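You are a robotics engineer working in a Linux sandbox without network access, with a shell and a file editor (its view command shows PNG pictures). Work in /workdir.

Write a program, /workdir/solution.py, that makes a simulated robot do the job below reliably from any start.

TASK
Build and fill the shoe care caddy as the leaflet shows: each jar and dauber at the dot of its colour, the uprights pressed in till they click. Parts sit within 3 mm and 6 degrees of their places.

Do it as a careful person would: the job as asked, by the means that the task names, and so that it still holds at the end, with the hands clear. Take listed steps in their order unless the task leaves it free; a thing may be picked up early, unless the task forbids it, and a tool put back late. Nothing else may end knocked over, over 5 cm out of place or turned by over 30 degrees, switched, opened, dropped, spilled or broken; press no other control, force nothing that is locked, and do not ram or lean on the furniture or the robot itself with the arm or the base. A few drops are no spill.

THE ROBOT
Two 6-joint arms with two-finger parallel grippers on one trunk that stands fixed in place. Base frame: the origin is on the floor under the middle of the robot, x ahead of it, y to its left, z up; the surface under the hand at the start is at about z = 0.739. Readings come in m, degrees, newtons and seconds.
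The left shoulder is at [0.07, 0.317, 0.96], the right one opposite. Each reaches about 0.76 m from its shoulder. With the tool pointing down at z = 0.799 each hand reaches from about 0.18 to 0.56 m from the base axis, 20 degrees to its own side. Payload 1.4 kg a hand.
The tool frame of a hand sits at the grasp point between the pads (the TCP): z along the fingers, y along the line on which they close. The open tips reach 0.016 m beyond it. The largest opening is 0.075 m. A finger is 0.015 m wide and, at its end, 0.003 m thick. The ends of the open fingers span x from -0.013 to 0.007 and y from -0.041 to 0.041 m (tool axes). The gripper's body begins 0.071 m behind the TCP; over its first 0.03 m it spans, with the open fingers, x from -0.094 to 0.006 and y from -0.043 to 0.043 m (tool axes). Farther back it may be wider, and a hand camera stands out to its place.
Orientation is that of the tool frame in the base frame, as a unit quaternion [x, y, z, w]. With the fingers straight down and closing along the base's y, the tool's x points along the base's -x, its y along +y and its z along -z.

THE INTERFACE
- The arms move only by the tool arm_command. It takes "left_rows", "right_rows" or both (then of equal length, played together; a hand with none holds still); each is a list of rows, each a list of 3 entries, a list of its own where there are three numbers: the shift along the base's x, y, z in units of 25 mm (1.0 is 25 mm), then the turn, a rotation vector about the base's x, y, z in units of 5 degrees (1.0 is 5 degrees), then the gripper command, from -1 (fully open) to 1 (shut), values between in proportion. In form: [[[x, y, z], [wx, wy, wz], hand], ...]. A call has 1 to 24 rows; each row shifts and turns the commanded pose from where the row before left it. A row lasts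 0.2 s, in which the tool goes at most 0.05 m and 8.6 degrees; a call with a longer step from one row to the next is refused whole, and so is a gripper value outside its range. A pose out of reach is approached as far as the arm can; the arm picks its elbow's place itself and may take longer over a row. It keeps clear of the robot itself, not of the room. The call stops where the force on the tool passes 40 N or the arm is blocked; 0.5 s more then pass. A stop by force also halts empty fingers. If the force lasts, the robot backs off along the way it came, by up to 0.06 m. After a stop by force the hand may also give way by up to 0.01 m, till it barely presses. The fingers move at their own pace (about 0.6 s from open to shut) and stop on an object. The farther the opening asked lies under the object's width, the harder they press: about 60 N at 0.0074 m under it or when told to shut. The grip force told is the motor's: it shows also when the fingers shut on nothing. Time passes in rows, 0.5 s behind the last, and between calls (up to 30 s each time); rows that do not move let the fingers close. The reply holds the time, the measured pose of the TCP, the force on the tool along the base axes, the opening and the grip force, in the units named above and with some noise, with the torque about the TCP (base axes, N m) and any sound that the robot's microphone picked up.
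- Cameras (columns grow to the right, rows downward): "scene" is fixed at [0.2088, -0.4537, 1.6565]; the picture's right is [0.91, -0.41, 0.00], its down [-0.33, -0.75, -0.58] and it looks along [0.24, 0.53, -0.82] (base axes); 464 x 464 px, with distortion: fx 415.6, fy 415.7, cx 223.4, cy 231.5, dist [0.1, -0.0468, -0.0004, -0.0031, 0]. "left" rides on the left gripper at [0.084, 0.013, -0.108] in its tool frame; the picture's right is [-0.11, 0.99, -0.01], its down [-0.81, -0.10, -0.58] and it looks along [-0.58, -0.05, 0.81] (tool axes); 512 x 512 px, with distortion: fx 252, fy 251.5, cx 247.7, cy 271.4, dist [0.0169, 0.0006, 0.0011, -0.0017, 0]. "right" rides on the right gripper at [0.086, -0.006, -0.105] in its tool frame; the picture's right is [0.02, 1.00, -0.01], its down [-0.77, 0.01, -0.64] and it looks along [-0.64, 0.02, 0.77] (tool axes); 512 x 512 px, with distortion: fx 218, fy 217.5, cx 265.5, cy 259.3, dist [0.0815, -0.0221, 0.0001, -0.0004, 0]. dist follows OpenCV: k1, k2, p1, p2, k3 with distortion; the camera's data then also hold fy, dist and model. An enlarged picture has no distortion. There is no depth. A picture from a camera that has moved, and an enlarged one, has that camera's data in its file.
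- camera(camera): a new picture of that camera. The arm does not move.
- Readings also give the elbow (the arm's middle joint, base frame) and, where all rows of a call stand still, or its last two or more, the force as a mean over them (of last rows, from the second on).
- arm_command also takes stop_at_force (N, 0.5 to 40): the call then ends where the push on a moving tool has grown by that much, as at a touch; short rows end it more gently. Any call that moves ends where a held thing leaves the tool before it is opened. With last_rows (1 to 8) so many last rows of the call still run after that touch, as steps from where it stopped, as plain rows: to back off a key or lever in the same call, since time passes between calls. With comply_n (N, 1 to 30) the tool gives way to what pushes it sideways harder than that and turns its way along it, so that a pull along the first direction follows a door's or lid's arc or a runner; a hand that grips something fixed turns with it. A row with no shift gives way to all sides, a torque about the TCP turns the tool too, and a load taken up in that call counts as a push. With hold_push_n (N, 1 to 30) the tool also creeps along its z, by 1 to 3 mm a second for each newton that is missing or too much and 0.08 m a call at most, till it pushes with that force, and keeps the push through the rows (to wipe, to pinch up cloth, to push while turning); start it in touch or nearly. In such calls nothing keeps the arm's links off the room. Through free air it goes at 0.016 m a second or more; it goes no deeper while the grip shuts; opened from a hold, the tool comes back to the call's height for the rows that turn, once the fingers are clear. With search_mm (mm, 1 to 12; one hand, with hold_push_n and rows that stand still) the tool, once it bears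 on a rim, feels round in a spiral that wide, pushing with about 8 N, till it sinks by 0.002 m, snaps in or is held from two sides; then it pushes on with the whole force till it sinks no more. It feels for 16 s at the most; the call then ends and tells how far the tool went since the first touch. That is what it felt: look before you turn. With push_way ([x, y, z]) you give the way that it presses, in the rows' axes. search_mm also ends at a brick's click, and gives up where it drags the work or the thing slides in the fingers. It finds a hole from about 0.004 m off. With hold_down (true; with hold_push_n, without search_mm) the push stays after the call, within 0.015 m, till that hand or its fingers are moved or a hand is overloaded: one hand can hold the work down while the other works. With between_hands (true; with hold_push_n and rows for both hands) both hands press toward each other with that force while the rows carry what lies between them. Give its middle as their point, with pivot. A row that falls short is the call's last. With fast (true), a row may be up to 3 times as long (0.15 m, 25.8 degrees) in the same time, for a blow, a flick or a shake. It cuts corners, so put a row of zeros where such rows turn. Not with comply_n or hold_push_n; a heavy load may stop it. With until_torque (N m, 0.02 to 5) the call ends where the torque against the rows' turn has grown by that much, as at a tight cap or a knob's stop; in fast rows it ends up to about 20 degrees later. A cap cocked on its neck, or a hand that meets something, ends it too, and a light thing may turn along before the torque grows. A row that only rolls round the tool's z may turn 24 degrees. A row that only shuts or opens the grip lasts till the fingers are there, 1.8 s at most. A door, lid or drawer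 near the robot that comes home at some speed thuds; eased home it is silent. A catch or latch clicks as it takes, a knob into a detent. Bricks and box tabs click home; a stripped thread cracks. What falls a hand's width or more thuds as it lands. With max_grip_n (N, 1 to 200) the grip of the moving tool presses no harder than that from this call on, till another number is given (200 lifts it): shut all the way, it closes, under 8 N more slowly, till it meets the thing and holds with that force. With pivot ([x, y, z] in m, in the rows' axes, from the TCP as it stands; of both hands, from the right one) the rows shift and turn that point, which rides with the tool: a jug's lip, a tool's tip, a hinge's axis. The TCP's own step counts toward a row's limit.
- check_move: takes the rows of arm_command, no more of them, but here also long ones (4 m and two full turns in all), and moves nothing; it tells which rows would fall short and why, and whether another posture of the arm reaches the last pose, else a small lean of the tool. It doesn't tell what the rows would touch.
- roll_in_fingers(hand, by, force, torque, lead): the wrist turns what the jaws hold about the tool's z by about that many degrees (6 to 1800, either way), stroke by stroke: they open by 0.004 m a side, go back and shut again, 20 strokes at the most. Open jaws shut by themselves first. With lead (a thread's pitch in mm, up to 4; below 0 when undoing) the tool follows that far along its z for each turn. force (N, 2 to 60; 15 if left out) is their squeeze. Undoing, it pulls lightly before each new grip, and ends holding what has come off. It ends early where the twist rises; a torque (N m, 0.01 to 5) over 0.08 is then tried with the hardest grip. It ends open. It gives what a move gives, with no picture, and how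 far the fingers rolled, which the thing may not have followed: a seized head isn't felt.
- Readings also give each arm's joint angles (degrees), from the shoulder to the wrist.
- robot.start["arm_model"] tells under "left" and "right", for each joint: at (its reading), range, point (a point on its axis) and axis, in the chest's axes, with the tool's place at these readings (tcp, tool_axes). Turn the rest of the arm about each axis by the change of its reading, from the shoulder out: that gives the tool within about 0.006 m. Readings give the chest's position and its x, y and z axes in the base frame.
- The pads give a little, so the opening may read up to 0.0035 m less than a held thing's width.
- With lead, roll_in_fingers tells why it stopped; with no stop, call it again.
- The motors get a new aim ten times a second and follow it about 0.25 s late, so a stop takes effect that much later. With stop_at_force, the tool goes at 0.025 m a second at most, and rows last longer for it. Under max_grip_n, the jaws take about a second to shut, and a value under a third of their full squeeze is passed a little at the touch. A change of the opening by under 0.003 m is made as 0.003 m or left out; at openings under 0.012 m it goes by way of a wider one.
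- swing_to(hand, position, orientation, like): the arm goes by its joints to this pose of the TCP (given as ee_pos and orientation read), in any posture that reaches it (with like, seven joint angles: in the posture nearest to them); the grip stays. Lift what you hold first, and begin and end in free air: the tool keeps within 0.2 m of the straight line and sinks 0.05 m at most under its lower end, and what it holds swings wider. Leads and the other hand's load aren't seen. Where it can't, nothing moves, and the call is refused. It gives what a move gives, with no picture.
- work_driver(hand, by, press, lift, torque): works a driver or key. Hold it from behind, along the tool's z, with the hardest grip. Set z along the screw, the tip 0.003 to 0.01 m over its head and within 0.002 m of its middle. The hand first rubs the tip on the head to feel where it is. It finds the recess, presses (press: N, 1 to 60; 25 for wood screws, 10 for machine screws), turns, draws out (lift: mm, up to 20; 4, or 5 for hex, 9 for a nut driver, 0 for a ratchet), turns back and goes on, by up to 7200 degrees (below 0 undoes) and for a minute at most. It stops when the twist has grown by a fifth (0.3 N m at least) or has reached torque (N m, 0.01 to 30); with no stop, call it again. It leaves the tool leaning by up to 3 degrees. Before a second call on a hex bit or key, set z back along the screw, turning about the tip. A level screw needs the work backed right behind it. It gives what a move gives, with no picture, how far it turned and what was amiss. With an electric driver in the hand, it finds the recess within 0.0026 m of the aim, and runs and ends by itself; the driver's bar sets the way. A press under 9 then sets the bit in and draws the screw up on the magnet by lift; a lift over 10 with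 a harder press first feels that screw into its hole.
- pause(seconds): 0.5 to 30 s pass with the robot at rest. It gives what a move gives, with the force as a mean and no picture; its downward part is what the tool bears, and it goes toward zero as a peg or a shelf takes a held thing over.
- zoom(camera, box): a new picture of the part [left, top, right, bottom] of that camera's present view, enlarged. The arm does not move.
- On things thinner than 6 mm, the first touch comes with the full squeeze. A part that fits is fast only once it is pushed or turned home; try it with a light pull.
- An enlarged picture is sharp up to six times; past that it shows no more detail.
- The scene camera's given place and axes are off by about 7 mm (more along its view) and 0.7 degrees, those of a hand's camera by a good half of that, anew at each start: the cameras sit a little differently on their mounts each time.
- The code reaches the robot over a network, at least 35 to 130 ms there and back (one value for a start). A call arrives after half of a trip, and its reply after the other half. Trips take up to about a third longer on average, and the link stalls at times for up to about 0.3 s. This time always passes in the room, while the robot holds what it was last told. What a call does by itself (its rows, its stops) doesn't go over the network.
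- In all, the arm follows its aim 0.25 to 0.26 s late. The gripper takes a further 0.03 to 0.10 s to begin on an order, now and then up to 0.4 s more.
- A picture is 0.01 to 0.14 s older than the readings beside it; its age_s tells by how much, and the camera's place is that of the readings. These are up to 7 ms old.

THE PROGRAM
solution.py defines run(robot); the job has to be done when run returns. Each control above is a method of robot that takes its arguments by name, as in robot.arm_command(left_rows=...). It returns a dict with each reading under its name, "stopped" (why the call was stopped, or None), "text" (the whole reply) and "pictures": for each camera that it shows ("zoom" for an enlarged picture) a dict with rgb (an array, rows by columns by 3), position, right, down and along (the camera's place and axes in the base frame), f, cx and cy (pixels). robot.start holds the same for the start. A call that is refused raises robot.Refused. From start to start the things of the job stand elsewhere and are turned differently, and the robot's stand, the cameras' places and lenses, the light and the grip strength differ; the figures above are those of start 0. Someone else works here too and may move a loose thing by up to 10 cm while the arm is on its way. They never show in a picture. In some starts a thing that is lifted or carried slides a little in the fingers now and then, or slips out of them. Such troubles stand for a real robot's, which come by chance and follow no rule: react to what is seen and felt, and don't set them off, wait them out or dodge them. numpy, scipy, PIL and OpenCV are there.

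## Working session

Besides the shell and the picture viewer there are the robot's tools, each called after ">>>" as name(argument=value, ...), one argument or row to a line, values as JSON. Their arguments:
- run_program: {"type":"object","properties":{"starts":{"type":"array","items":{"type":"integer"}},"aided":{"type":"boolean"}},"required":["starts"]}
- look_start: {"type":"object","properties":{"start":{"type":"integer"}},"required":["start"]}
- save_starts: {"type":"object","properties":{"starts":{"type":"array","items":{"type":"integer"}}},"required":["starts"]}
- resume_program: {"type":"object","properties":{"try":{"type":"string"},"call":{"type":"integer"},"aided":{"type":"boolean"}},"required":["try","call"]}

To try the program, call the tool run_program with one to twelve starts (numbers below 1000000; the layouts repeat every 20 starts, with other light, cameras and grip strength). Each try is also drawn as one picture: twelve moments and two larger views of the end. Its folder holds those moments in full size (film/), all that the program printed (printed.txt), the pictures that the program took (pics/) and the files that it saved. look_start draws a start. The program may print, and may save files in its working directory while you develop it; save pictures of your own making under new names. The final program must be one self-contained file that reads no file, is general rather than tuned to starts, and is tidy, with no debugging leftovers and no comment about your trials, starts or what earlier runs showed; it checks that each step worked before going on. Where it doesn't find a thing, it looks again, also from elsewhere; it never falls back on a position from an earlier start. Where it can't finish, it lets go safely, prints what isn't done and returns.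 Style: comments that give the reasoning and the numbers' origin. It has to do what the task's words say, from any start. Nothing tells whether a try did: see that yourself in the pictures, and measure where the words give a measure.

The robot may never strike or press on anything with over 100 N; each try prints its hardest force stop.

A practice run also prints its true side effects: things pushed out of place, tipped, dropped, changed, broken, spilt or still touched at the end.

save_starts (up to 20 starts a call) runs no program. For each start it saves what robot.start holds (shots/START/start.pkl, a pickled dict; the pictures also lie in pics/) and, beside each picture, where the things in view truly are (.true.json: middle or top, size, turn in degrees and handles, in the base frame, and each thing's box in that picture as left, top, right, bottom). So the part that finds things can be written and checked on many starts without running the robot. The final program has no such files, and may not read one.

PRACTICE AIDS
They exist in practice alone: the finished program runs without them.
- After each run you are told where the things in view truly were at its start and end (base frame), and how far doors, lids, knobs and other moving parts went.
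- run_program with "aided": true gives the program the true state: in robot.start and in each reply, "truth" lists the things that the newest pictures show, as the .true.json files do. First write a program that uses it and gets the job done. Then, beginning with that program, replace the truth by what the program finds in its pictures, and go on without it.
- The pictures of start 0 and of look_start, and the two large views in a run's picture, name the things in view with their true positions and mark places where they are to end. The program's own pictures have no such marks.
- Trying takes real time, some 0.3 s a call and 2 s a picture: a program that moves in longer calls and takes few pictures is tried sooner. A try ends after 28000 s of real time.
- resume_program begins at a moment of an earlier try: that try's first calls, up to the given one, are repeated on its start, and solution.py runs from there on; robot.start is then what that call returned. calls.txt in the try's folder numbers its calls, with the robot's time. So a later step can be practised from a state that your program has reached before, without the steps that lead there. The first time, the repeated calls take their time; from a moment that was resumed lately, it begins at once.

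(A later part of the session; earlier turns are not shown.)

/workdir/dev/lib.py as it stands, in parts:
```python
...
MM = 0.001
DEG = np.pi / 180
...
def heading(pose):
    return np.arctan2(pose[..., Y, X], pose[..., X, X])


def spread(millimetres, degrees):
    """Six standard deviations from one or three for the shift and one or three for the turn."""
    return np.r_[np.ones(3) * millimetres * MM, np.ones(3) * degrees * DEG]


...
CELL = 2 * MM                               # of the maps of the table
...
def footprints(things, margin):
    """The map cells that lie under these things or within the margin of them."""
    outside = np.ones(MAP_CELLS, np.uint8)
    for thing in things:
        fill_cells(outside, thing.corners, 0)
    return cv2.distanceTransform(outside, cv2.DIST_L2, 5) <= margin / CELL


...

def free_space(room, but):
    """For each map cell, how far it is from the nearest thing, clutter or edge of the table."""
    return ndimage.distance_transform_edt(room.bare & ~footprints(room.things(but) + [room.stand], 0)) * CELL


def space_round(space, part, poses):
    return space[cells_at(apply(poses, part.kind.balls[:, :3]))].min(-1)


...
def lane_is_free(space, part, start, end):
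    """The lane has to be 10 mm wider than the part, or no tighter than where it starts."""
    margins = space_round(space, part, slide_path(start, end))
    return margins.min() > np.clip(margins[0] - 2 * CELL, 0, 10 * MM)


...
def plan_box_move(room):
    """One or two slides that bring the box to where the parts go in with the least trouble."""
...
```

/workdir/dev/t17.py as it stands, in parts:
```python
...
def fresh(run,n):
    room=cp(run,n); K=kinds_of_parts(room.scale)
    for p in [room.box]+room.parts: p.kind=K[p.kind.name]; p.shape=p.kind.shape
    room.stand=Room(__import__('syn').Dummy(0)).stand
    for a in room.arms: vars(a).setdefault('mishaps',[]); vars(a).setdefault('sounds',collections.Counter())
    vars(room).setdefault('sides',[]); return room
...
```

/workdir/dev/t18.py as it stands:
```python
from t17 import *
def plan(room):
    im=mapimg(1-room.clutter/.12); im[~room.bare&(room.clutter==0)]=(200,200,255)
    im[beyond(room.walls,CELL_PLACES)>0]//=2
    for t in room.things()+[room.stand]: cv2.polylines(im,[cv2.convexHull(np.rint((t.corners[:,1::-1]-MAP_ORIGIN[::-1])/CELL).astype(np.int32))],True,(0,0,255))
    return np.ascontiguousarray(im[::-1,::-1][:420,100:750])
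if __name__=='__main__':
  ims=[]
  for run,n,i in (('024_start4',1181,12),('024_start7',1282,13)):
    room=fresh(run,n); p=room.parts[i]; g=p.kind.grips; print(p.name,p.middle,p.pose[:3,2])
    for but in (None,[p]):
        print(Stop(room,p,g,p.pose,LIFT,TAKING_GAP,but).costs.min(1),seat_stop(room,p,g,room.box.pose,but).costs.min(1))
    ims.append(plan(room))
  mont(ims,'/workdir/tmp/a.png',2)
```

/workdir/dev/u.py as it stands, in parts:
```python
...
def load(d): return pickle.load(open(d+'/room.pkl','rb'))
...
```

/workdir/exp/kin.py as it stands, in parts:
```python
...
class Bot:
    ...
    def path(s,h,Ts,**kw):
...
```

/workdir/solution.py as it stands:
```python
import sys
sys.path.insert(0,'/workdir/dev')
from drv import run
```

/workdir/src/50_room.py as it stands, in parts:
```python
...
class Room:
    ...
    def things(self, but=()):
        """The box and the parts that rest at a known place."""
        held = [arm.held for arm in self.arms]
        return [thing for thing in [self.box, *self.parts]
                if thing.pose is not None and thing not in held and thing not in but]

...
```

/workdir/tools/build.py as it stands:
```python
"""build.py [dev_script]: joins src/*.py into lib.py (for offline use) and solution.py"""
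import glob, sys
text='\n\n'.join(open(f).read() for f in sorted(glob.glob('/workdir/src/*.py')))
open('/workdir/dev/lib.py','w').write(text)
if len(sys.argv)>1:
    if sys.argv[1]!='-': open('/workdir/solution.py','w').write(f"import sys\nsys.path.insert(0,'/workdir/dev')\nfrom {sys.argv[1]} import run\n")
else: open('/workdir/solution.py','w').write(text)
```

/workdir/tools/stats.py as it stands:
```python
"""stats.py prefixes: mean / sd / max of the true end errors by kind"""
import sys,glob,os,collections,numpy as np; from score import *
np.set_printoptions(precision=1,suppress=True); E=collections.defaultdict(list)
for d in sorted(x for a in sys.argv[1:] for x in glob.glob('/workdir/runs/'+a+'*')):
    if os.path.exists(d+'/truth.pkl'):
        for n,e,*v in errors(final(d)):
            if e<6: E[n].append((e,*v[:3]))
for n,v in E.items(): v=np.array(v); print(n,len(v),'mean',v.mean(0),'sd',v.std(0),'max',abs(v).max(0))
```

```bash
cd /workdir && cat > tmp/e.py <<'E'
import sys; sys.path.insert(0,'tools'); from ed import *
cut('65','def free_space','def space_round','''def free_space(room, but):
    """How far each map cell is from the nearest thing, clutter or edge of the table; negative in them."""
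    free = room.bare & ~footprints(room.things(but) + [room.stand], 0)
    return (ndimage.distance_transform_edt(free) - ndimage.distance_transform_edt(~free)) * CELL


''')
sub('65','np.clip(margins[0] - 2 * CELL, 0, 10 * MM)','min(margins[0] - 2 * CELL, 10 * MM)')
E
python tmp/e.py; python tools/build.py drv; sed -i "s/w\[0\] in('GRASP',)/w[0] in('GRASP',) or l.endswith('heard: snap, snap')/" tools/L; cd dev; python - <<'E'
from t32 import *
room=fresh('028_start32',224); t=time.time(); print([(l.end[:2,3],heading(l.end)/DEG) for l in plan_box_move(room)],time.time()-t)
E
```

```text
BOX 189 15.0 [12.3 12.4]
[] 39.670183420181274
```

>>> run_program(
  starts=[32,34,19,21,24,27],
  aided=true,
)

```text
start 32: the program ran to its end; ended at 1141 s after 558 calls; force stops 0; side effects: none; picture: runs/030_start32/film.png
truly, at the start (base frame, m): caddy box middle [0.457, -0.274, 0.755], turned -134.0 degrees; long divider middle [0.26, -0.445, 0.756], turned -127.0 degrees; short divider middle [0.186, -0.4, 0.756], turned 143.0 degrees; short divider middle [0.22, -0.426, 0.756], turned 143.0 degrees; shine brush middle [0.197, -0.588, 0.76], turned -17.0 degrees; handle bar middle [0.256, -0.149, 0.745], turned 59.0 degrees; black cream jar middle [0.526, 0.207, 0.76], turned 47.0 degrees; black cream dauber middle [0.426, 0.167, 0.794], turned 1.0 degrees; brown cream jar middle [0.724, -0.167, 0.76], turned 73.0 degrees; brown cream dauber middle [0.397, 0.115, 0.794], turned 99.0 degrees; red cream jar middle [0.749, 0.071, 0.76], turned -175.0 degrees; red cream dauber middle [0.368, 0.063, 0.794], turned 132.0 degrees; peg middle [0.37, -0.471, 0.748], turned -119.0 degrees; peg middle [0.345, -0.515, 0.748], turned -119.0 degrees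; upright middle [0.482, 0.123, 0.822], turned -121.0 degrees; upright middle [0.435, 0.039, 0.822], turned 61.0 degrees
truly, at the end (base frame, m): caddy box middle [0.457, -0.274, 0.755], turned -134.0 degrees; long divider middle [0.389, -0.031, 0.739], turned 145.0 degrees; short divider middle [0.185, -0.399, 0.756], turned 143.0 degrees; short divider middle [0.219, -0.425, 0.756], turned 143.0 degrees; shine brush middle [0.197, -0.588, 0.76], turned -17.0 degrees; handle bar middle [0.256, -0.149, 0.745], turned 59.0 degrees; black cream jar middle [0.526, 0.207, 0.76], turned 47.0 degrees; black cream dauber middle [0.426, 0.167, 0.794], turned 1.0 degrees; brown cream jar middle [0.724, -0.167, 0.76], turned 73.0 degrees; brown cream dauber middle [0.397, 0.115, 0.794], turned 99.0 degrees; red cream jar middle [0.749, 0.071, 0.76], turned -175.0 degrees; red cream dauber middle [0.368, 0.063, 0.794], turned 132.0 degrees; peg middle [0.37, -0.471, 0.748], turned -119.0 degrees; peg middle [0.345, -0.515, 0.748], turned -119.0 degrees; upright middle [0.482, 0.123, 0.822], turned -121.0 degrees; upright middle [0.435, 0.039, 0.822], turned 61.0 degrees

start 34: the program ran to its end; ended at 210 s after 130 calls; force stops 0; side effects: none; picture: runs/030_start34/film.png
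truly, at the start (base frame, m): caddy box middle [0.513, -0.052, 0.753], turned -107.0 degrees; long divider middle [0.492, -0.324, 0.754], turned -93.0 degrees; short divider middle [0.413, -0.329, 0.754], turned 177.0 degrees; short divider middle [0.453, -0.331, 0.754], turned 177.0 degrees; shine brush middle [0.521, -0.492, 0.758], turned 1.0 degrees; handle bar middle [0.65, -0.058, 0.743], turned -99.0 degrees; black cream jar middle [0.416, 0.352, 0.758], turned -168.0 degrees; black cream dauber middle [0.421, 0.19, 0.789], turned -112.0 degrees; brown cream jar middle [0.698, 0.314, 0.758], turned -107.0 degrees; brown cream dauber middle [0.471, 0.286, 0.789], turned -28.0 degrees; red cream jar middle [0.549, 0.352, 0.758], turned 140.0 degrees; red cream dauber middle [0.446, 0.238, 0.789], turned -110.0 degrees; peg middle [0.606, -0.288, 0.748], turned -120.0 degrees; peg middle [0.579, -0.334, 0.748], turned -120.0 degrees; upright middle [0.523, 0.247, 0.814], turned 62.0 degrees; upright middle [0.482, 0.168, 0.814], turned 62.0 degrees
truly, at the end (base frame, m): caddy box middle [0.513, -0.052, 0.753], turned -107.0 degrees; long divider middle [0.492, -0.324, 0.754], turned -93.0 degrees; short divider middle [0.413, -0.329, 0.754], turned 177.0 degrees; short divider middle [0.453, -0.331, 0.754], turned 177.0 degrees; shine brush middle [0.521, -0.492, 0.758], turned 1.0 degrees; handle bar middle [0.65, -0.058, 0.743], turned -99.0 degrees; black cream jar middle [0.416, 0.352, 0.758], turned -168.0 degrees; black cream dauber middle [0.421, 0.19, 0.789], turned -112.0 degrees; brown cream jar middle [0.698, 0.314, 0.758], turned -107.0 degrees; brown cream dauber middle [0.471, 0.286, 0.789], turned -28.0 degrees; red cream jar middle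 [0.549, 0.352, 0.758], turned 140.0 degrees; red cream dauber middle [0.446, 0.238, 0.789], turned -110.0 degrees; peg middle [0.606, -0.288, 0.748], turned -120.0 degrees; peg middle [0.579, -0.334, 0.748], turned -120.0 degrees; upright middle [0.523, 0.247, 0.814], turned 62.0 degrees; upright middle [0.482, 0.168, 0.814], turned 62.0 degrees

start 19: the program ran to its end; ended at 1657 s after 740 calls; force stops 0; side effects: none; picture: runs/030_start19/film.png
truly, at the start (base frame, m): caddy box middle [0.38, 0.238, 0.76], turned 9.0 degrees; long divider middle [0.396, -0.048, 0.761], turned -80.0 degrees; short divider middle [0.314, -0.062, 0.761], turned -170.0 degrees; short divider middle [0.355, -0.055, 0.761], turned -171.0 degrees; shine brush middle [0.363, -0.229, 0.764], turned 22.0 degrees; handle bar middle [0.599, 0.386, 0.749], turned -87.0 degrees; black cream jar middle [0.433, 0.633, 0.764], turned 27.0 degrees; black cream dauber middle [0.355, 0.48, 0.797], turned 70.0 degrees; brown cream jar middle [0.522, 0.597, 0.764], turned -11.0 degrees; brown cream dauber middle [0.339, 0.535, 0.797], turned 44.0 degrees; red cream jar middle [0.264, 0.601, 0.764], turned -80.0 degrees; red cream dauber middle [0.371, 0.425, 0.797], turned -60.0 degrees; peg middle [0.516, 0.077, 0.753], turned -86.0 degrees; peg middle [0.52, 0.029, 0.753], turned -86.0 degrees; upright middle [0.407, 0.544, 0.824], turned 106.0 degrees; upright middle [0.433, 0.453, 0.824], turned 106.0 degrees
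truly, at the end (base frame, m): caddy box middle [0.38, 0.238, 0.76], turned 9.0 degrees; long divider middle [0.322, 0.228, 0.772], turned -14.0 degrees; short divider middle [0.313, -0.062, 0.761], turned -170.0 degrees; short divider middle [0.354, -0.054, 0.761], turned -170.0 degrees; shine brush middle [0.363, -0.229, 0.764], turned 22.0 degrees; handle bar middle [0.599, 0.386, 0.749], turned -87.0 degrees; black cream jar middle [0.433, 0.633, 0.764], turned 27.0 degrees; black cream dauber middle [0.355, 0.48, 0.797], turned 70.0 degrees; brown cream jar middle [0.522, 0.597, 0.764], turned -11.0 degrees; brown cream dauber middle [0.339, 0.535, 0.797], turned 44.0 degrees; red cream dauber middle [0.371, 0.425, 0.797], turned -60.0 degrees; peg middle [0.516, 0.077, 0.753], turned -86.0 degrees; peg middle [0.52, 0.029, 0.753], turned -86.0 degrees; upright middle [0.407, 0.544, 0.824], turned 106.0 degrees; upright middle [0.433, 0.453, 0.824], turned 106.0 degrees; divider holder middle [0.354, -0.054, 0.748], turned -80.0 degrees

start 21: the program ran to its end; ended at 1005 s after 486 calls; force stops 0; side effects: none; picture: runs/030_start21/film.png
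truly, at the start (base frame, m): caddy box middle [0.427, 0.195, 0.759], turned -11.0 degrees; long divider middle [0.418, -0.138, 0.76], turned -128.0 degrees; short divider middle [0.355, -0.089, 0.76], turned 142.0 degrees; short divider middle [0.387, -0.114, 0.76], turned -39.0 degrees; shine brush middle [0.38, -0.285, 0.763], turned 9.0 degrees; handle bar middle [0.626, 0.277, 0.749], turned 81.0 degrees; black cream jar middle [0.558, 0.591, 0.763], turned -75.0 degrees; black cream dauber middle [0.453, 0.395, 0.795], turned -53.0 degrees; brown cream jar middle [0.61, 0.493, 0.763], turned -37.0 degrees; brown cream dauber middle [0.436, 0.446, 0.795], turned -169.0 degrees; red cream jar middle [0.364, 0.578, 0.763], turned -92.0 degrees; red cream dauber middle [0.469, 0.343, 0.795], turned -106.0 degrees; peg middle [0.635, -0.059, 0.753], turned -86.0 degrees; peg middle [0.639, -0.108, 0.753], turned -86.0 degrees; upright middle [0.5, 0.457, 0.82], turned 108.0 degrees; upright middle [0.527, 0.372, 0.82], turned -73.0 degrees
truly, at the end (base frame, m): caddy box middle [0.427, 0.195, 0.759], turned -11.0 degrees; long divider middle [0.421, -0.138, 0.76], turned -128.0 degrees; short divider middle [0.356, -0.09, 0.76], turned 142.0 degrees; short divider middle [0.388, -0.114, 0.76], turned -38.0 degrees; shine brush middle [0.38, -0.285, 0.763], turned 9.0 degrees; handle bar middle [0.626, 0.277, 0.749], turned 81.0 degrees; black cream jar middle [0.558, 0.591, 0.763], turned -75.0 degrees; black cream dauber middle [0.453, 0.395, 0.795], turned -53.0 degrees; brown cream jar middle [0.61, 0.493, 0.763], turned -37.0 degrees; brown cream dauber middle [0.436, 0.446, 0.795], turned -169.0 degrees; red cream jar middle [0.364, 0.578, 0.763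], turned -92.0 degrees; red cream dauber middle [0.469, 0.343, 0.795], turned -106.0 degrees; peg middle [0.635, -0.059, 0.753], turned -86.0 degrees; peg middle [0.639, -0.108, 0.753], turned -86.0 degrees; upright middle [0.5, 0.457, 0.82], turned 108.0 degrees; upright middle [0.527, 0.372, 0.82], turned -73.0 degrees

start 24: the program ran to its end; ended at 238 s after 156 calls; force stops 0; side effects: none; picture: runs/030_start24/film.png
truly, at the start (base frame, m): caddy box middle [0.462, -0.029, 0.754], turned 89.0 degrees; long divider middle [0.469, -0.313, 0.755], turned -90.0 degrees; short divider middle [0.384, -0.313, 0.755], turned -180.0 degrees; short divider middle [0.426, -0.313, 0.755], turned 179.0 degrees; shine brush middle [0.525, -0.475, 0.759], turned 171.0 degrees; handle bar middle [0.699, 0.125, 0.744], turned 88.0 degrees; black cream jar middle [0.413, 0.395, 0.759], turned 107.0 degrees; black cream dauber middle [0.486, 0.175, 0.793], turned -103.0 degrees; brown cream jar middle [0.628, 0.36, 0.759], turned 34.0 degrees; brown cream dauber middle [0.493, 0.292, 0.793], turned 17.0 degrees; red cream jar middle [0.724, 0.326, 0.759], turned -93.0 degrees; red cream dauber middle [0.49, 0.233, 0.793], turned -170.0 degrees; peg middle [0.641, -0.196, 0.747], turned -91.0 degrees; peg middle [0.64, -0.246, 0.747], turned -91.0 degrees; upright middle [0.562, 0.277, 0.82], turned 86.0 degrees; upright middle [0.556, 0.181, 0.82], turned 86.0 degrees
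truly, at the end (base frame, m): caddy box middle [0.462, -0.029, 0.754], turned 89.0 degrees; long divider middle [0.469, -0.313, 0.755], turned -90.0 degrees; short divider middle [0.384, -0.313, 0.755], turned -180.0 degrees; short divider middle [0.426, -0.313, 0.755], turned 179.0 degrees; shine brush middle [0.525, -0.475, 0.759], turned 171.0 degrees; handle bar middle [0.699, 0.125, 0.744], turned 88.0 degrees; black cream jar middle [0.413, 0.395, 0.759], turned 107.0 degrees; black cream dauber middle [0.486, 0.175, 0.793], turned -103.0 degrees; brown cream jar middle [0.628, 0.36, 0.759], turned 34.0 degrees; brown cream dauber middle [0.493, 0.292, 0.793], turned 17.0 degrees; red cream jar middle [0.724, 0.326, 0.759], turned -93.0 degrees; red cream dauber middle [0.49, 0.233, 0.793], turned -170.0 degrees; peg middle [0.641, -0.196, 0.747], turned -91.0 degrees; peg middle [0.64, -0.246, 0.747], turned -91.0 degrees; upright middle [0.562, 0.277, 0.82], turned 86.0 degrees; upright middle [0.556, 0.181, 0.82], turned 86.0 degrees

start 27: the program ran to its end; ended at 1339 s after 682 calls; force stops 0; side effects: caddy long is still touched; picture: runs/030_start27/film.png
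truly, at the start (base frame, m): caddy box middle [0.403, -0.056, 0.757], turned -7.0 degrees; long divider middle [0.407, -0.361, 0.759], turned -107.0 degrees; short divider middle [0.329, -0.337, 0.759], turned 163.0 degrees; short divider middle [0.368, -0.349, 0.759], turned 163.0 degrees; shine brush middle [0.529, -0.457, 0.762], turned 156.0 degrees; handle bar middle [0.611, -0.111, 0.747], turned -111.0 degrees; black cream jar middle [0.437, 0.28, 0.762], turned 165.0 degrees; black cream dauber middle [0.463, 0.159, 0.794], turned -153.0 degrees; brown cream jar middle [0.665, 0.134, 0.762], turned 85.0 degrees; brown cream dauber middle [0.456, 0.103, 0.794], turned -146.0 degrees; red cream jar middle [0.622, 0.262, 0.762], turned 153.0 degrees; red cream dauber middle [0.47, 0.214, 0.794], turned 78.0 degrees; peg middle [0.651, -0.323, 0.751], turned -119.0 degrees; peg middle [0.625, -0.371, 0.751], turned -117.0 degrees; upright middle [0.535, 0.196, 0.82], turned 83.0 degrees; upright middle [0.523, 0.105, 0.82], turned 86.0 degrees
truly, at the end (base frame, m): caddy box middle [0.344, -0.066, 0.758], turned 18.0 degrees; long divider middle [0.281, -0.261, 1.019], turned 8.0 degrees; short divider middle [0.328, -0.337, 0.759], turned 163.0 degrees; short divider middle [0.367, -0.349, 0.759], turned 163.0 degrees; shine brush middle [0.529, -0.457, 0.762], turned 156.0 degrees; handle bar middle [0.611, -0.111, 0.747], turned -111.0 degrees; black cream jar middle [0.437, 0.28, 0.762], turned 165.0 degrees; black cream dauber middle [0.463, 0.159, 0.794], turned -153.0 degrees; brown cream jar middle [0.665, 0.134, 0.762], turned 85.0 degrees; brown cream dauber middle [0.456, 0.103, 0.794], turned -146.0 degrees; red cream jar middle [0.622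, 0.262, 0.762], turned 153.0 degrees; red cream dauber middle [0.47, 0.214, 0.794], turned 78.0 degrees; peg middle [0.651, -0.323, 0.751], turned -119.0 degrees; peg middle [0.625, -0.371, 0.751], turned -117.0 degrees; upright middle [0.535, 0.196, 0.82], turned 83.0 degrees; upright middle [0.523, 0.105, 0.82], turned 86.0 degrees
```

```bash
cd /workdir && grep -c RESYNC runs/030_*/log.txt | tr '\n' ' '; cd dev; python - <<'E'
from t32 import *
M=pickle.load(open('/workdir/runs/030_start34/moves.pkl','rb'))
for m in M[:8]: print(m[0],m[1][0],'q',*(m[5]/DEG).astype(int),'lead',((m[3]-m[4])/DEG).round(1),'F',m[6],(m[9]/spread(1,1)).round(1))
E
head -5 ../runs/030_start34/log.txt
```

```text
runs/030_start19/log.txt:215 runs/030_start21/log.txt:135 runs/030_start24/log.txt:33 runs/030_start27/log.txt:203 runs/030_start32/log.txt:173 runs/030_start34/log.txt:26 1 l q -31 16 -8 82 0 -31 lead [-0.1  0.3 -0.8  0.3 -0.  -0.1] F [-0.4, 0.1, 0.2] [ 1.3  1.1 -2.3  0.1 -0.4  0.1]
2 r q 30 15 -7 81 0 30 lead [-0.1  0.2 -0.1  0.2  0.   0. ] F [0.1, -0.7, -1.0] [-1.6  2.4  2.   0.6 -0.  -0.1]
3 l q -10 -11 12 77 0 0 lead [ 0.5 -0.3  0.5 -0.3 -0.2  0.4] F [1.1, -0.7, 0.6] [-7.   0.8 -0.2  0.7  1.9 -0.5]
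4 r q 9 -11 12 77 0 0 lead [-0.2 -0.   0.4  2.6 -1.1 -0.3] F [1.6, 1.6, 0.6] [ 0.  0.  0. -0. -0. -0.]
5 l q -32 -6 -15 75 -16 -71 lead [-0.7 -0.  -0.5  0.1  0.1 -0.7] F [0.2, 0.7, -1.8] [ 2.3 -2.   6.3 -1.7 -1.3 -0.7]
11 l q -69 -1 -8 77 23 106 lead [-0.3  0.1  0.1  0.3  0.3  0.5] F [0.3, 0.0, -0.6] [ 1.2  0.5  3.1 -1.  -0.1  0.6]
16 l q -52 39 -42 82 31 -38 lead [-0.4 -0.5 -1.1 -8.3  0.1 -1.1] F [-3.4, 5.2, -2.3] [ 0.  0.  0.  0. -0.  0.]
20 l q -10 -17 27 48 -27 66 lead [ 0.   0.   0.3  1.8  0.2 -0.1] F [1.2, -0.5, 0.4] [ 0.  0.  0. -0. -0. -0.]
RESYNC right 13
RESYNC left 41
RESYNC left 49
RESYNC left 17
RESYNC left 29
```

```bash
cd /workdir && wc -l src/*.py && cat src/40_arm.py
```

```text
    21 src/00_head.py
    80 src/10_geometry.py
   134 src/20_shapes.py
   175 src/25_kit.py
   219 src/30_vision.py
   313 src/40_arm.py
   200 src/50_room.py
   221 src/55_calibrate.py
   392 src/60_find.py
   264 src/65_plan.py
   113 src/70_handle.py
   295 src/75_seat.py
   158 src/80_job.py
  2585 total
# ------------------------------------------------------------------------------------------------
# The arms. Axes, lengths and ranges are those of robot.start["arm_model"], with the angles counted
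# from the posture that has the upper arm upright and the forearm and the hand straight ahead.
# ------------------------------------------------------------------------------------------------
JOINT_AXES = (Z, Y, Y, Y, Z, X)
JOINT_STEPS = ((0, 0, 0), (0.02, 0, 0), (0, 0, 0.264), (0.245, 0, 0.06), (0.074, 0, 0),
               (0.0353, 0, 0))
WRIST_TO_TOOL = shift((0.131, 0, -0.044)) @ spin(Y, 90 * DEG)
JOINT_LOW = np.array([-148, -88, -68, -88, -88, -118]) * DEG    # at -76 the elbow is straight
JOINT_HIGH = np.array([148, 118, 85, 88, 88, 118]) * DEG
# N m per radian: the force readings against the joints' give when the tool bears on something.
JOINT_STIFFNESS = np.array([80.0, 80.0, 80.0, 10.0, 10.0, 10.0])
# What the calibration finds: the joints' offsets, their give under the arm's own weight (per N m,
# behind the motors' readings), the pose of the arm's foot and that of the camera on its bracket.
# The usual values and their spreads come from fitting this model to measured camera poses.
OFFSETS, GIVE, FOOT, BRACKET = slice(0, 6), slice(6, 10), slice(10, 16), slice(16, 22)
USUAL_CALIBRATION = np.r_[np.zeros(6), 0.05, 0.05, 0.35, 0.85, 0, 0, 0, 0, -0.8, np.zeros(7)] * DEG
CALIBRATION_SPREAD = np.r_[np.array([0.8, 0.8, 0.8, 3, 2, 3, 0.03, 0.05, 0.3, 0.3]) * DEG,
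                           spread((9, 2, 2), (0.25, 0.6, 0.01)), spread(4, 0.4)]


def finger_balls():
    """Balls (x, y, z, radius) that fill one finger, in the tool's frame with the pad on y = 0."""
    # Height along the tool, back edge and thickness in mm, from a side view of the finger.
    outline = ((14.5, -6, 3), (8, -11, 4.5), (0, -17, 6), (-10, -25, 9), (-21, -35, 13),
               (-33, -48, 17), (-46, -72, 21), (-60, -92, 24))
    return np.array([(x, thick / 2, z, thick / 2) for z, back, thick in outline
                     for x in np.linspace(back + thick / 2, 6.5 - thick / 2,
                                          int((6.5 - back) / max(thick, 6.5)) + 1)]) * MM


FINGER_BALLS = finger_balls()
# The gripper's body as the robot's description gives it, its motor and the camera's stalk.
HAND_BALLS = np.vstack([grid((-80, -56, -32, -8), (-28, 0, 28), [-80], [20]),
                        grid([-44], [0], (-112, -140, -166), [35]),
                        grid((10, 30, 50, 70), [0], [-120], [9])]) * MM
# By the joint whose frame they ride on: upper arm, forearm, wrist motor.
LINK_BALLS = {1: grid([0], [0], (50, 105, 160, 215, 264), [48]) * MM,
              2: np.array([(50, 0, 50, 48), (100, 0, 60, 44), (150, 0, 60, 44), (200, 0, 60, 44),
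                           (245, 0, 60, 46)]) * MM,
              3: np.array([(30, 0, 35, 42), (74, 0, 62, 42)]) * MM}
FINGER_COUNT = 2 * len(FINGER_BALLS)
HAND_COUNT = FINGER_COUNT + len(HAND_BALLS) + 1


def joint_frames(foot, joints):
    """The frames of the six joints and of the tool."""
    frame, frames = foot, []
    for index, (axis, step) in enumerate(zip(JOINT_AXES, JOINT_STEPS)):
        frame = frame @ shift(step) @ spin(axis, joints[..., index])
        frames.append(frame)
    return frames + [frame @ WRIST_TO_TOOL]


def solve_joints(foot, tool):
    """The joints for a tool pose, elbow up. Out of reach, the elbow comes out beyond its range."""
    wrist = inverse(foot) @ tool @ inverse(shift(JOINT_STEPS[5]) @ WRIST_TO_TOOL)
    x, y, z = np.moveaxis(wrist[..., :3, 3], -1, 0)
    swing = np.arctan2(y, x)
    turn = spin(Z, -swing) @ wrist
    pitch = np.arctan2(-turn[..., Z, X], turn[..., X, X])
    out = np.hypot(x, y) - JOINT_STEPS[1][X] - JOINT_STEPS[4][X] * np.cos(pitch)
    up = z + JOINT_STEPS[4][X] * np.sin(pitch)
    upper, fore = length(np.array(JOINT_STEPS[2:4]))
    bend = np.arccos(np.clip((out ** 2 + up ** 2 - upper ** 2 - fore ** 2) / (2 * upper * fore), -1, 1))
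    lean = np.arctan2(out, up) - np.arctan2(fore * np.sin(bend), upper + fore * np.cos(bend))
    elbow = bend - np.arctan2(JOINT_STEPS[3][X], JOINT_STEPS[3][Z])
    return np.stack([swing, lean, elbow, pitch - lean - elbow,
                     np.arcsin(np.clip(turn[..., Y, X], -1, 1)),
                     np.arctan2(-turn[..., Y, Z], turn[..., Y, Y])], -1)


def joint_room(joints):
    """How far the joint nearest to an end of its range is from it."""
    return np.minimum(joints - JOINT_LOW, JOINT_HIGH - joints).min(-1)


def weight_torques(joints):
    """N m on the second to fifth joint, for estimated link masses of 1.5, 1, 0.8 and 0.7 kg."""
    lean, fore, pitch = np.moveaxis(np.cumsum(joints[..., 1:4], -1), -1, 0)
    wrist = (1 + 0.5 * np.cos(joints[..., 4])) * np.cos(pitch) + 0.2 * np.sin(pitch)
    elbow = wrist + 4.8 * np.cos(fore) + 1.4 * np.sin(fore)
    return np.stack([elbow + 8.4 * np.sin(lean), elbow, wrist,
                     -0.5 * np.sin(pitch) * np.sin(joints[..., 4])], -1)


def carry_balls(frame, balls):
    centres = apply(frame, balls[..., :3])
    return np.concatenate([centres, np.broadcast_to(balls[..., 3:], centres.shape[:-1] + (1,))], -1)


class Arm:
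    """One arm. Joints are as its motors read them; poses are true ones, by the calibration."""

    def __init__(self, robot, name):
        self.robot, self.name = robot, name
        self.side = 1 if name == "left" else -1
        self.shoulder = np.array([0.06, 0.3 * self.side, 0.96])
        self.calibration = USUAL_CALIBRATION
        self.other = None
        self.held = None
        self.sounds = collections.Counter() # how often each word was heard
        self.mishaps = []                   # the postures in which it was stopped or missed a part
        self.read(robot.start)
        self.aim = self.stated_tool         # the pose last commanded, which rows count from
        self.opening = WIDEST               # the opening last commanded
        picture = robot.start["pictures"][name]
        self.focal, self.centre = picture["f"], np.array([picture["cx"], picture["cy"]])
        self.picture_size = len(picture["rgb"])
        self.stated_mount = inverse(self.stated_tool) @ stated_camera(picture)

    def read(self, reply):
        angles = reply[f"{self.name}_joint angles"]
        self.joints = np.array([-self.side * angles[0], angles[1], angles[3] - 90, angles[4],
                                self.side * (angles[5] - 90), -self.side * angles[6]]) * DEG
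        self.stated_tool = shift(reply[f"{self.name}_ee_pos"])
        self.stated_tool[:3, :3] = Rotation.from_quat(reply[f"{self.name}_orientation"]).as_matrix()
        self.width = reply[f"{self.name}_grip_width"]
        self.wrench = np.array([reply[f"{self.name}_wrist_force"], reply[f"{self.name}_moment"]])
        for line in reply["text"].splitlines():
            if line.startswith("heard"):
                self.sounds.update(re.findall("[a-z]+", line))

    @property
    def caught(self):
        """How many catches hold: each snaps as it takes, and pops as it lets go."""
        return self.sounds["snap"] + self.sounds["click"] - self.sounds["pop"]

    def mishap(self, text):
        """The trouble to raise. Later plans shun this posture, so that the next try differs."""
        self.mishaps.append(self.joints)
        return Trouble(text)

    def mirrored(self, degrees):
        """Joints for this arm from angles that are written for the right one."""
        return np.asarray(degrees) * (-self.side, 1, 1, 1, -self.side, -self.side) * DEG

    @property
    def foot(self):
        return shift(self.shoulder) @ nudge(self.calibration[FOOT])

    def joint_error(self, joints):
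        error = np.zeros(joints.shape) + self.calibration[OFFSETS]
        error[..., 1:5] += self.calibration[GIVE] * weight_torques(joints)
        return error

    def frames(self, joints):
        return joint_frames(self.foot, joints + self.joint_error(joints))

    def stated(self, joints):
        """The tool's pose as the robot states it in this posture."""
        return joint_frames(shift(self.shoulder), joints)[-1]

    def joints_for(self, tool):
        true = solve_joints(self.foot, tool)
        return true - self.joint_error(true - self.calibration[OFFSETS])

    def room(self, joints):
        """Room to the joints' ends, which bound both what is commanded and where a joint truly is."""
        return np.minimum(joint_room(joints), joint_room(joints + self.joint_error(joints)))

    def correction(self, joints):
        """What turns a pose as the robot states it into the true one, in this posture."""
        return self.frames(joints)[-1] @ inverse(self.stated(joints))

    def true_camera(self, joints, stated):
        return self.correction(joints) @ stated @ nudge(self.calibration[BRACKET])

    @property
    def tool(self):
        return self.correction(self.joints) @ self.stated_tool

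    @property
    def lead(self):
        """How far the command is ahead of the reading. The joints are springs, so it tells the push."""
        return difference(self.stated_tool, self.aim)

    def pressing(self, joints, force, moment=None):
        """The pose to command so that the tool bears on something; without a moment, with its tips."""
        *frames, tool = joint_frames(shift(self.shoulder), joints)
        if moment is None:
            moment = np.cross(TIP * MM * tool[:3, Z], force)
        torques = [(np.cross((tool - frame)[:3, 3], force) + moment) @ frame[:3, axis]
                   for frame, axis in zip(frames, JOINT_AXES)]
        return self.stated(joints + torques / JOINT_STIFFNESS)

    @property
    def felt_aim(self):
        """The pose that the motors pull towards, as their torque tells it."""
        lead = difference(self.stated(self.joints), self.pressing(self.joints, *-self.wrench))
        return advance(self.stated_tool, lead)

    def give_way(self, text):
        """Takes the push off the arm after it was stopped, and raises the trouble."""
        self.aim = self.felt_aim
        self.send(self.rows_to([self.stated_tool])[:24])
        raise self.mishap(text)

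    @property
    def mount(self):
        return self.stated_mount @ nudge(self.calibration[BRACKET])

    def hand_balls(self, width):
        """Fingers, body and camera in the tool's frame, for one opening or for several."""
        camera = np.r_[place(self.mount, -12 * MM * UP), 15 * MM]
        balls = np.vstack([FINGER_BALLS, FINGER_BALLS * (1, -1, 1, 1), HAND_BALLS, camera])
        apart = np.zeros(balls.shape)
        apart[:FINGER_COUNT, Y] = np.sign(balls[:FINGER_COUNT, Y]) / 2
        return balls + np.multiply.outer(width, apart)

    def balls(self, joints, width):
        """Balls that fill the hand, then the upper arm, the forearm and the wrist."""
        frames = self.frames(joints)
        return np.concatenate([carry_balls(frames[-1], self.hand_balls(width))]
                              + [carry_balls(frames[joint], balls)
                                 for joint, balls in LINK_BALLS.items()], -2)

    def rows_to(self, aims):
        """The rows that lead through these stated poses, as far as the joints go."""
        rows = []
        for aim in self.stated(np.clip(solve_joints(shift(self.shoulder), np.array(aims)),
                                       JOINT_LOW, JOINT_HIGH)):
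            change = difference(self.aim, aim)
            # A little under the interface's limits for a row, 50 mm and 8.6 degrees.
            count = int(max(length(change[:3]) / 0.045, length(change[3:]) / (8 * DEG))) + 1
            rows += [[(change[:3] / count / 0.025).tolist(), (change[3:] / count / (5 * DEG)).tolist(),
                      float(np.clip(1 - 2 * self.opening / WIDEST, -1, 1))]] * count
            self.aim = aim
        return rows

    def send(self, rows):
        """Returns why the robot dropped the rest of the rows, if it did."""
        reply = self.robot.arm_command(**{f"{self.name}_rows": rows})
        self.read(reply)
        self.other.read(reply)
        return reply["stopped"] or ("out of reach" in reply["text"] and "out of reach")

    def play(self, aims):
        rows = self.rows_to(aims)
        for first in range(0, len(rows), 24):
            if why := self.send(rows[first:first + 24]):
                self.give_way(f"the {self.name} arm was stopped: {why}")
        # At the end of its reach the robot trims a command without a word. The torque shows that.
        if self.apart(self.felt_aim, self.aim) > 6 * MM + 0.3 * self.apart(self.felt_aim, self.stated_tool):
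            print("RESYNC", self.name, round(self.apart(self.felt_aim, self.aim) / MM))
            self.aim = self.felt_aim

    def sweep(self, postures):
        """Goes through these postures along straight lines in joint space."""
        steps = joint_steps([self.joints, *postures], 5 * DEG)
        # Half a step at each end eases the soft joints into and out of the move.
        steps = np.vstack([steps[:2].mean(0), steps[1:-1], steps[-2:].mean(0), steps[-1]])
        self.play(self.stated(steps))

    def glide(self, tool, step=8 * MM, share=1.0, rows=1):
        """Goes straight to a pose, or a share of the way, by at most a step in each row.

        The command keeps the lead that it has over the reading. That makes up for sag and friction,
        so each repeat comes closer.
        """
        change = share * difference(self.stated_tool, self.stated(self.joints_for(tool)))
        rows = max(int(max(length(change[:3]) / step, length(change[3:]) / (4 * DEG))) + 1, rows)
        self.play([advance(self.aim, change * (row + 1) / rows) for row in range(rows)])

    @staticmethod
    def apart(tool, other):
        """How far two tool poses are apart; a turn counts as it does 50 mm from its axis."""
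        return length(difference(tool, other) * (1, 1, 1, 0.05, 0.05, 0.05))

    def correct(self, tool):
        """The joints stick and then slip, so a small correction overshoots unless it is slow and short."""
        self.glide(tool, share=1.0 if self.apart(self.tool, tool) > 5 * MM else 0.6, rows=3)

    def settle(self, tool, tolerance=0.8 * MM):
        """Gets to a pose through free air: within the tolerance, or twice that if it keeps hunting."""
        free_lead = self.lead
        for allowed in np.linspace(1, 2, 9) * tolerance:
            if self.apart(self.tool, tool) < allowed:
                break
            self.correct(tool)
            # Friction alone changes the lead by up to 10 mm when the joints reverse.
            if length((self.lead - free_lead)[:3]) > 20 * MM:
                self.give_way(f"something holds the {self.name} hand back")

    def set_jaws(self, opening):
        self.opening = min(opening, WIDEST)
        self.play([self.aim])

    def zoom(self, middle, half):
        half = int(np.clip(half, self.picture_size / 12, self.picture_size / 2))
        column, row = np.clip(middle, half, self.picture_size - half).astype(int).tolist()
        reply = self.robot.zoom(camera=self.name,
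                                box=[column - half, row - half, column + half, row + half])
        return View(reply["pictures"]["zoom"], self)

    def look_at(self, points, margin):
        """A picture just wide enough for these points and a margin (m) round them."""
        local = apply(inverse(self.tool @ self.mount), points)
        depth = np.maximum(local[:, 2:], 0.03)
        pixels = np.vstack([(local[:, :2] + side * margin) / depth for side in (-1, 1)])
        pixels = np.clip(pixels * self.focal + self.centre, 0, self.picture_size)
        return self.zoom((pixels.min(0) + pixels.max(0)) / 2, np.ptp(pixels, axis=0).max() / 2)

    def look_round(self):
        """The two upper corners of the camera's view, enlarged; the gripper fills the rest."""
        return [self.zoom((column, 0), 0.29 * self.picture_size) for column in (0, self.picture_size)]


def joint_steps(postures, step):
    """The postures with more in between, so that no joint turns by more than a step."""
    legs = [np.linspace(start, end, int(np.abs(end - start).max() / step) + 2)[1:]
            for start, end in zip(postures, postures[1:])]
    return np.vstack([postures[0], *legs])
```

```bash
cd /workdir && cat dev/drv.py
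```

```text
"""development driver: logging, checkpoints, overlays, score from the truth"""
import lib, pickle, time, traceback, os, re, sys, gzip
from lib import *
sys.path.insert(0,'/workdir/tools'); from mont import mont
np.set_printoptions(precision=2,suppress=True,linewidth=200)
CFG=eval(open('/workdir/dev/cfg.txt').read())
class Spy:
    def __init__(s,robot,n=0): s.robot=robot; s.start=robot.start; s.Refused=robot.Refused; s.n=n; s.last=None
    def call(s,n,k):
        r=getattr(s.robot,n)(**k); s.n+=1; s.last=r
        if r.get('truth'): TRUTH.append((s.n,r['truth']))
        extra=[l for l in r['text'].split('\n') if 'hear' in l or 'sound' in l]
        if r.get('stopped') or extra: print('!!',s.n,r.get('stopped') or '',*extra)
        return r
    def __getattr__(s,n):
        if n.startswith('__'): raise AttributeError(n)
        return lambda **k: s.call(n,k)
    def __getstate__(s): return dict(n=s.n)
def overlay(sights,name):
    from u import show
    mont(show(sights),name,2)
def wrap(owner,name,after):
    f=getattr(owner,name)
    def g(*a,**k):
        try: return f(*a,**k)
        finally: after(*a)
    setattr(owner,name,g)
def hook():
    def looked(f,*a):
        if not hasattr(f,'seat'): return
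        t=twist(inverse(f.seat)@f.arm.tool@f.part.in_hand)/spread(1,1)
        print('  %d'%SPY[0].n,'off %.1f %.1f %.1f rot %.1f %.1f %.1f'%tuple(t),'push %.0f %.0f %.0f'%tuple(f.push()*1000),'m',*['%d'%(100*s.found.mean()) if len(s.found) else '-' for s in LAST[::-1]])
    wrap(lib.Fitting,'look',looked)
    wrap(lib.Watch,'add',lambda w,*a: overlay(LAST,'w%04d.jpg'%SPY[0].n))
    def fitted(s,*a): LAST[:]=s
    wrap(lib,'fit',fitted)
    wrap(lib,'fit_resting',lambda room,part,views,*a: len(views)<4 and overlay(LAST,'r%04d.jpg'%SPY[0].n))
    wrap(lib.Arm,'play',lambda a,aims: MOVES.append((SPY[0].n,a.name,len(aims),solve_joints(shift(a.shoulder),a.aim),solve_joints(shift(a.shoulder),a.stated_tool),a.joints,SPY[0].last.get(a.name+'_wrist_force'),a.held and a.held.name,a.width,difference(a.aim,a.felt_aim))))
LAST=[];MOVES=[];TRUTH=[];SPY=[]
def save(room,tag):
    n=SPY[0].n; print('CHECKPOINT',n,tag,'cpu %.0f'%time.process_time()); pickle.dump(room,gzip.open('cp%d.pkl'%n,'wb',1))
def resume():
    room=pickle.load(gzip.open('/workdir/runs/%s/cp%d.pkl'%CFG['resume'],'rb')); K=kinds_of_parts(room.scale)
    for a in room.arms: a.robot=SPY[0]
    for p in [room.box]+room.parts:
        p.kind=K[p.kind.name]; p.shape=p.kind.shape
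    return room
def run(robot):
    hook(); out=sys.stdout; sys.stdout=open('log.txt','w',buffering=1); SPY[:]=[Spy(robot,CFG['resume'][1] if CFG.get('resume') else 0)]
    try:
        step=lib.advance_part
        lib.advance_part=lambda room,part: (save(room,part.name),step(room,part))
        if CFG.get('resume'): room=resume(); lib.Room.__init__=lambda s,r: vars(s).update(vars(room)); lib.get_ready=lib.place_box=lambda room: None
        if CFG.get('only'):
            b=lib.build
            def build(room):
                for p in room.parts: p.done=not any(k in p.name for k in CFG['only'])
                b(room)
            lib.build=build
        lib.run(SPY[0])
    except Exception: print('CRASH',repr(sys.exception()),[(f.name,f.lineno) for f in traceback.extract_tb(sys.exception().__traceback__) if f.name!='g'])
    for c in ('scene','left','right'): SPY[0].camera(camera=c)
    sys.stdout=out; pickle.dump(MOVES,open('moves.pkl','wb')); pickle.dump(TRUTH,open('truth.pkl','wb'))
```

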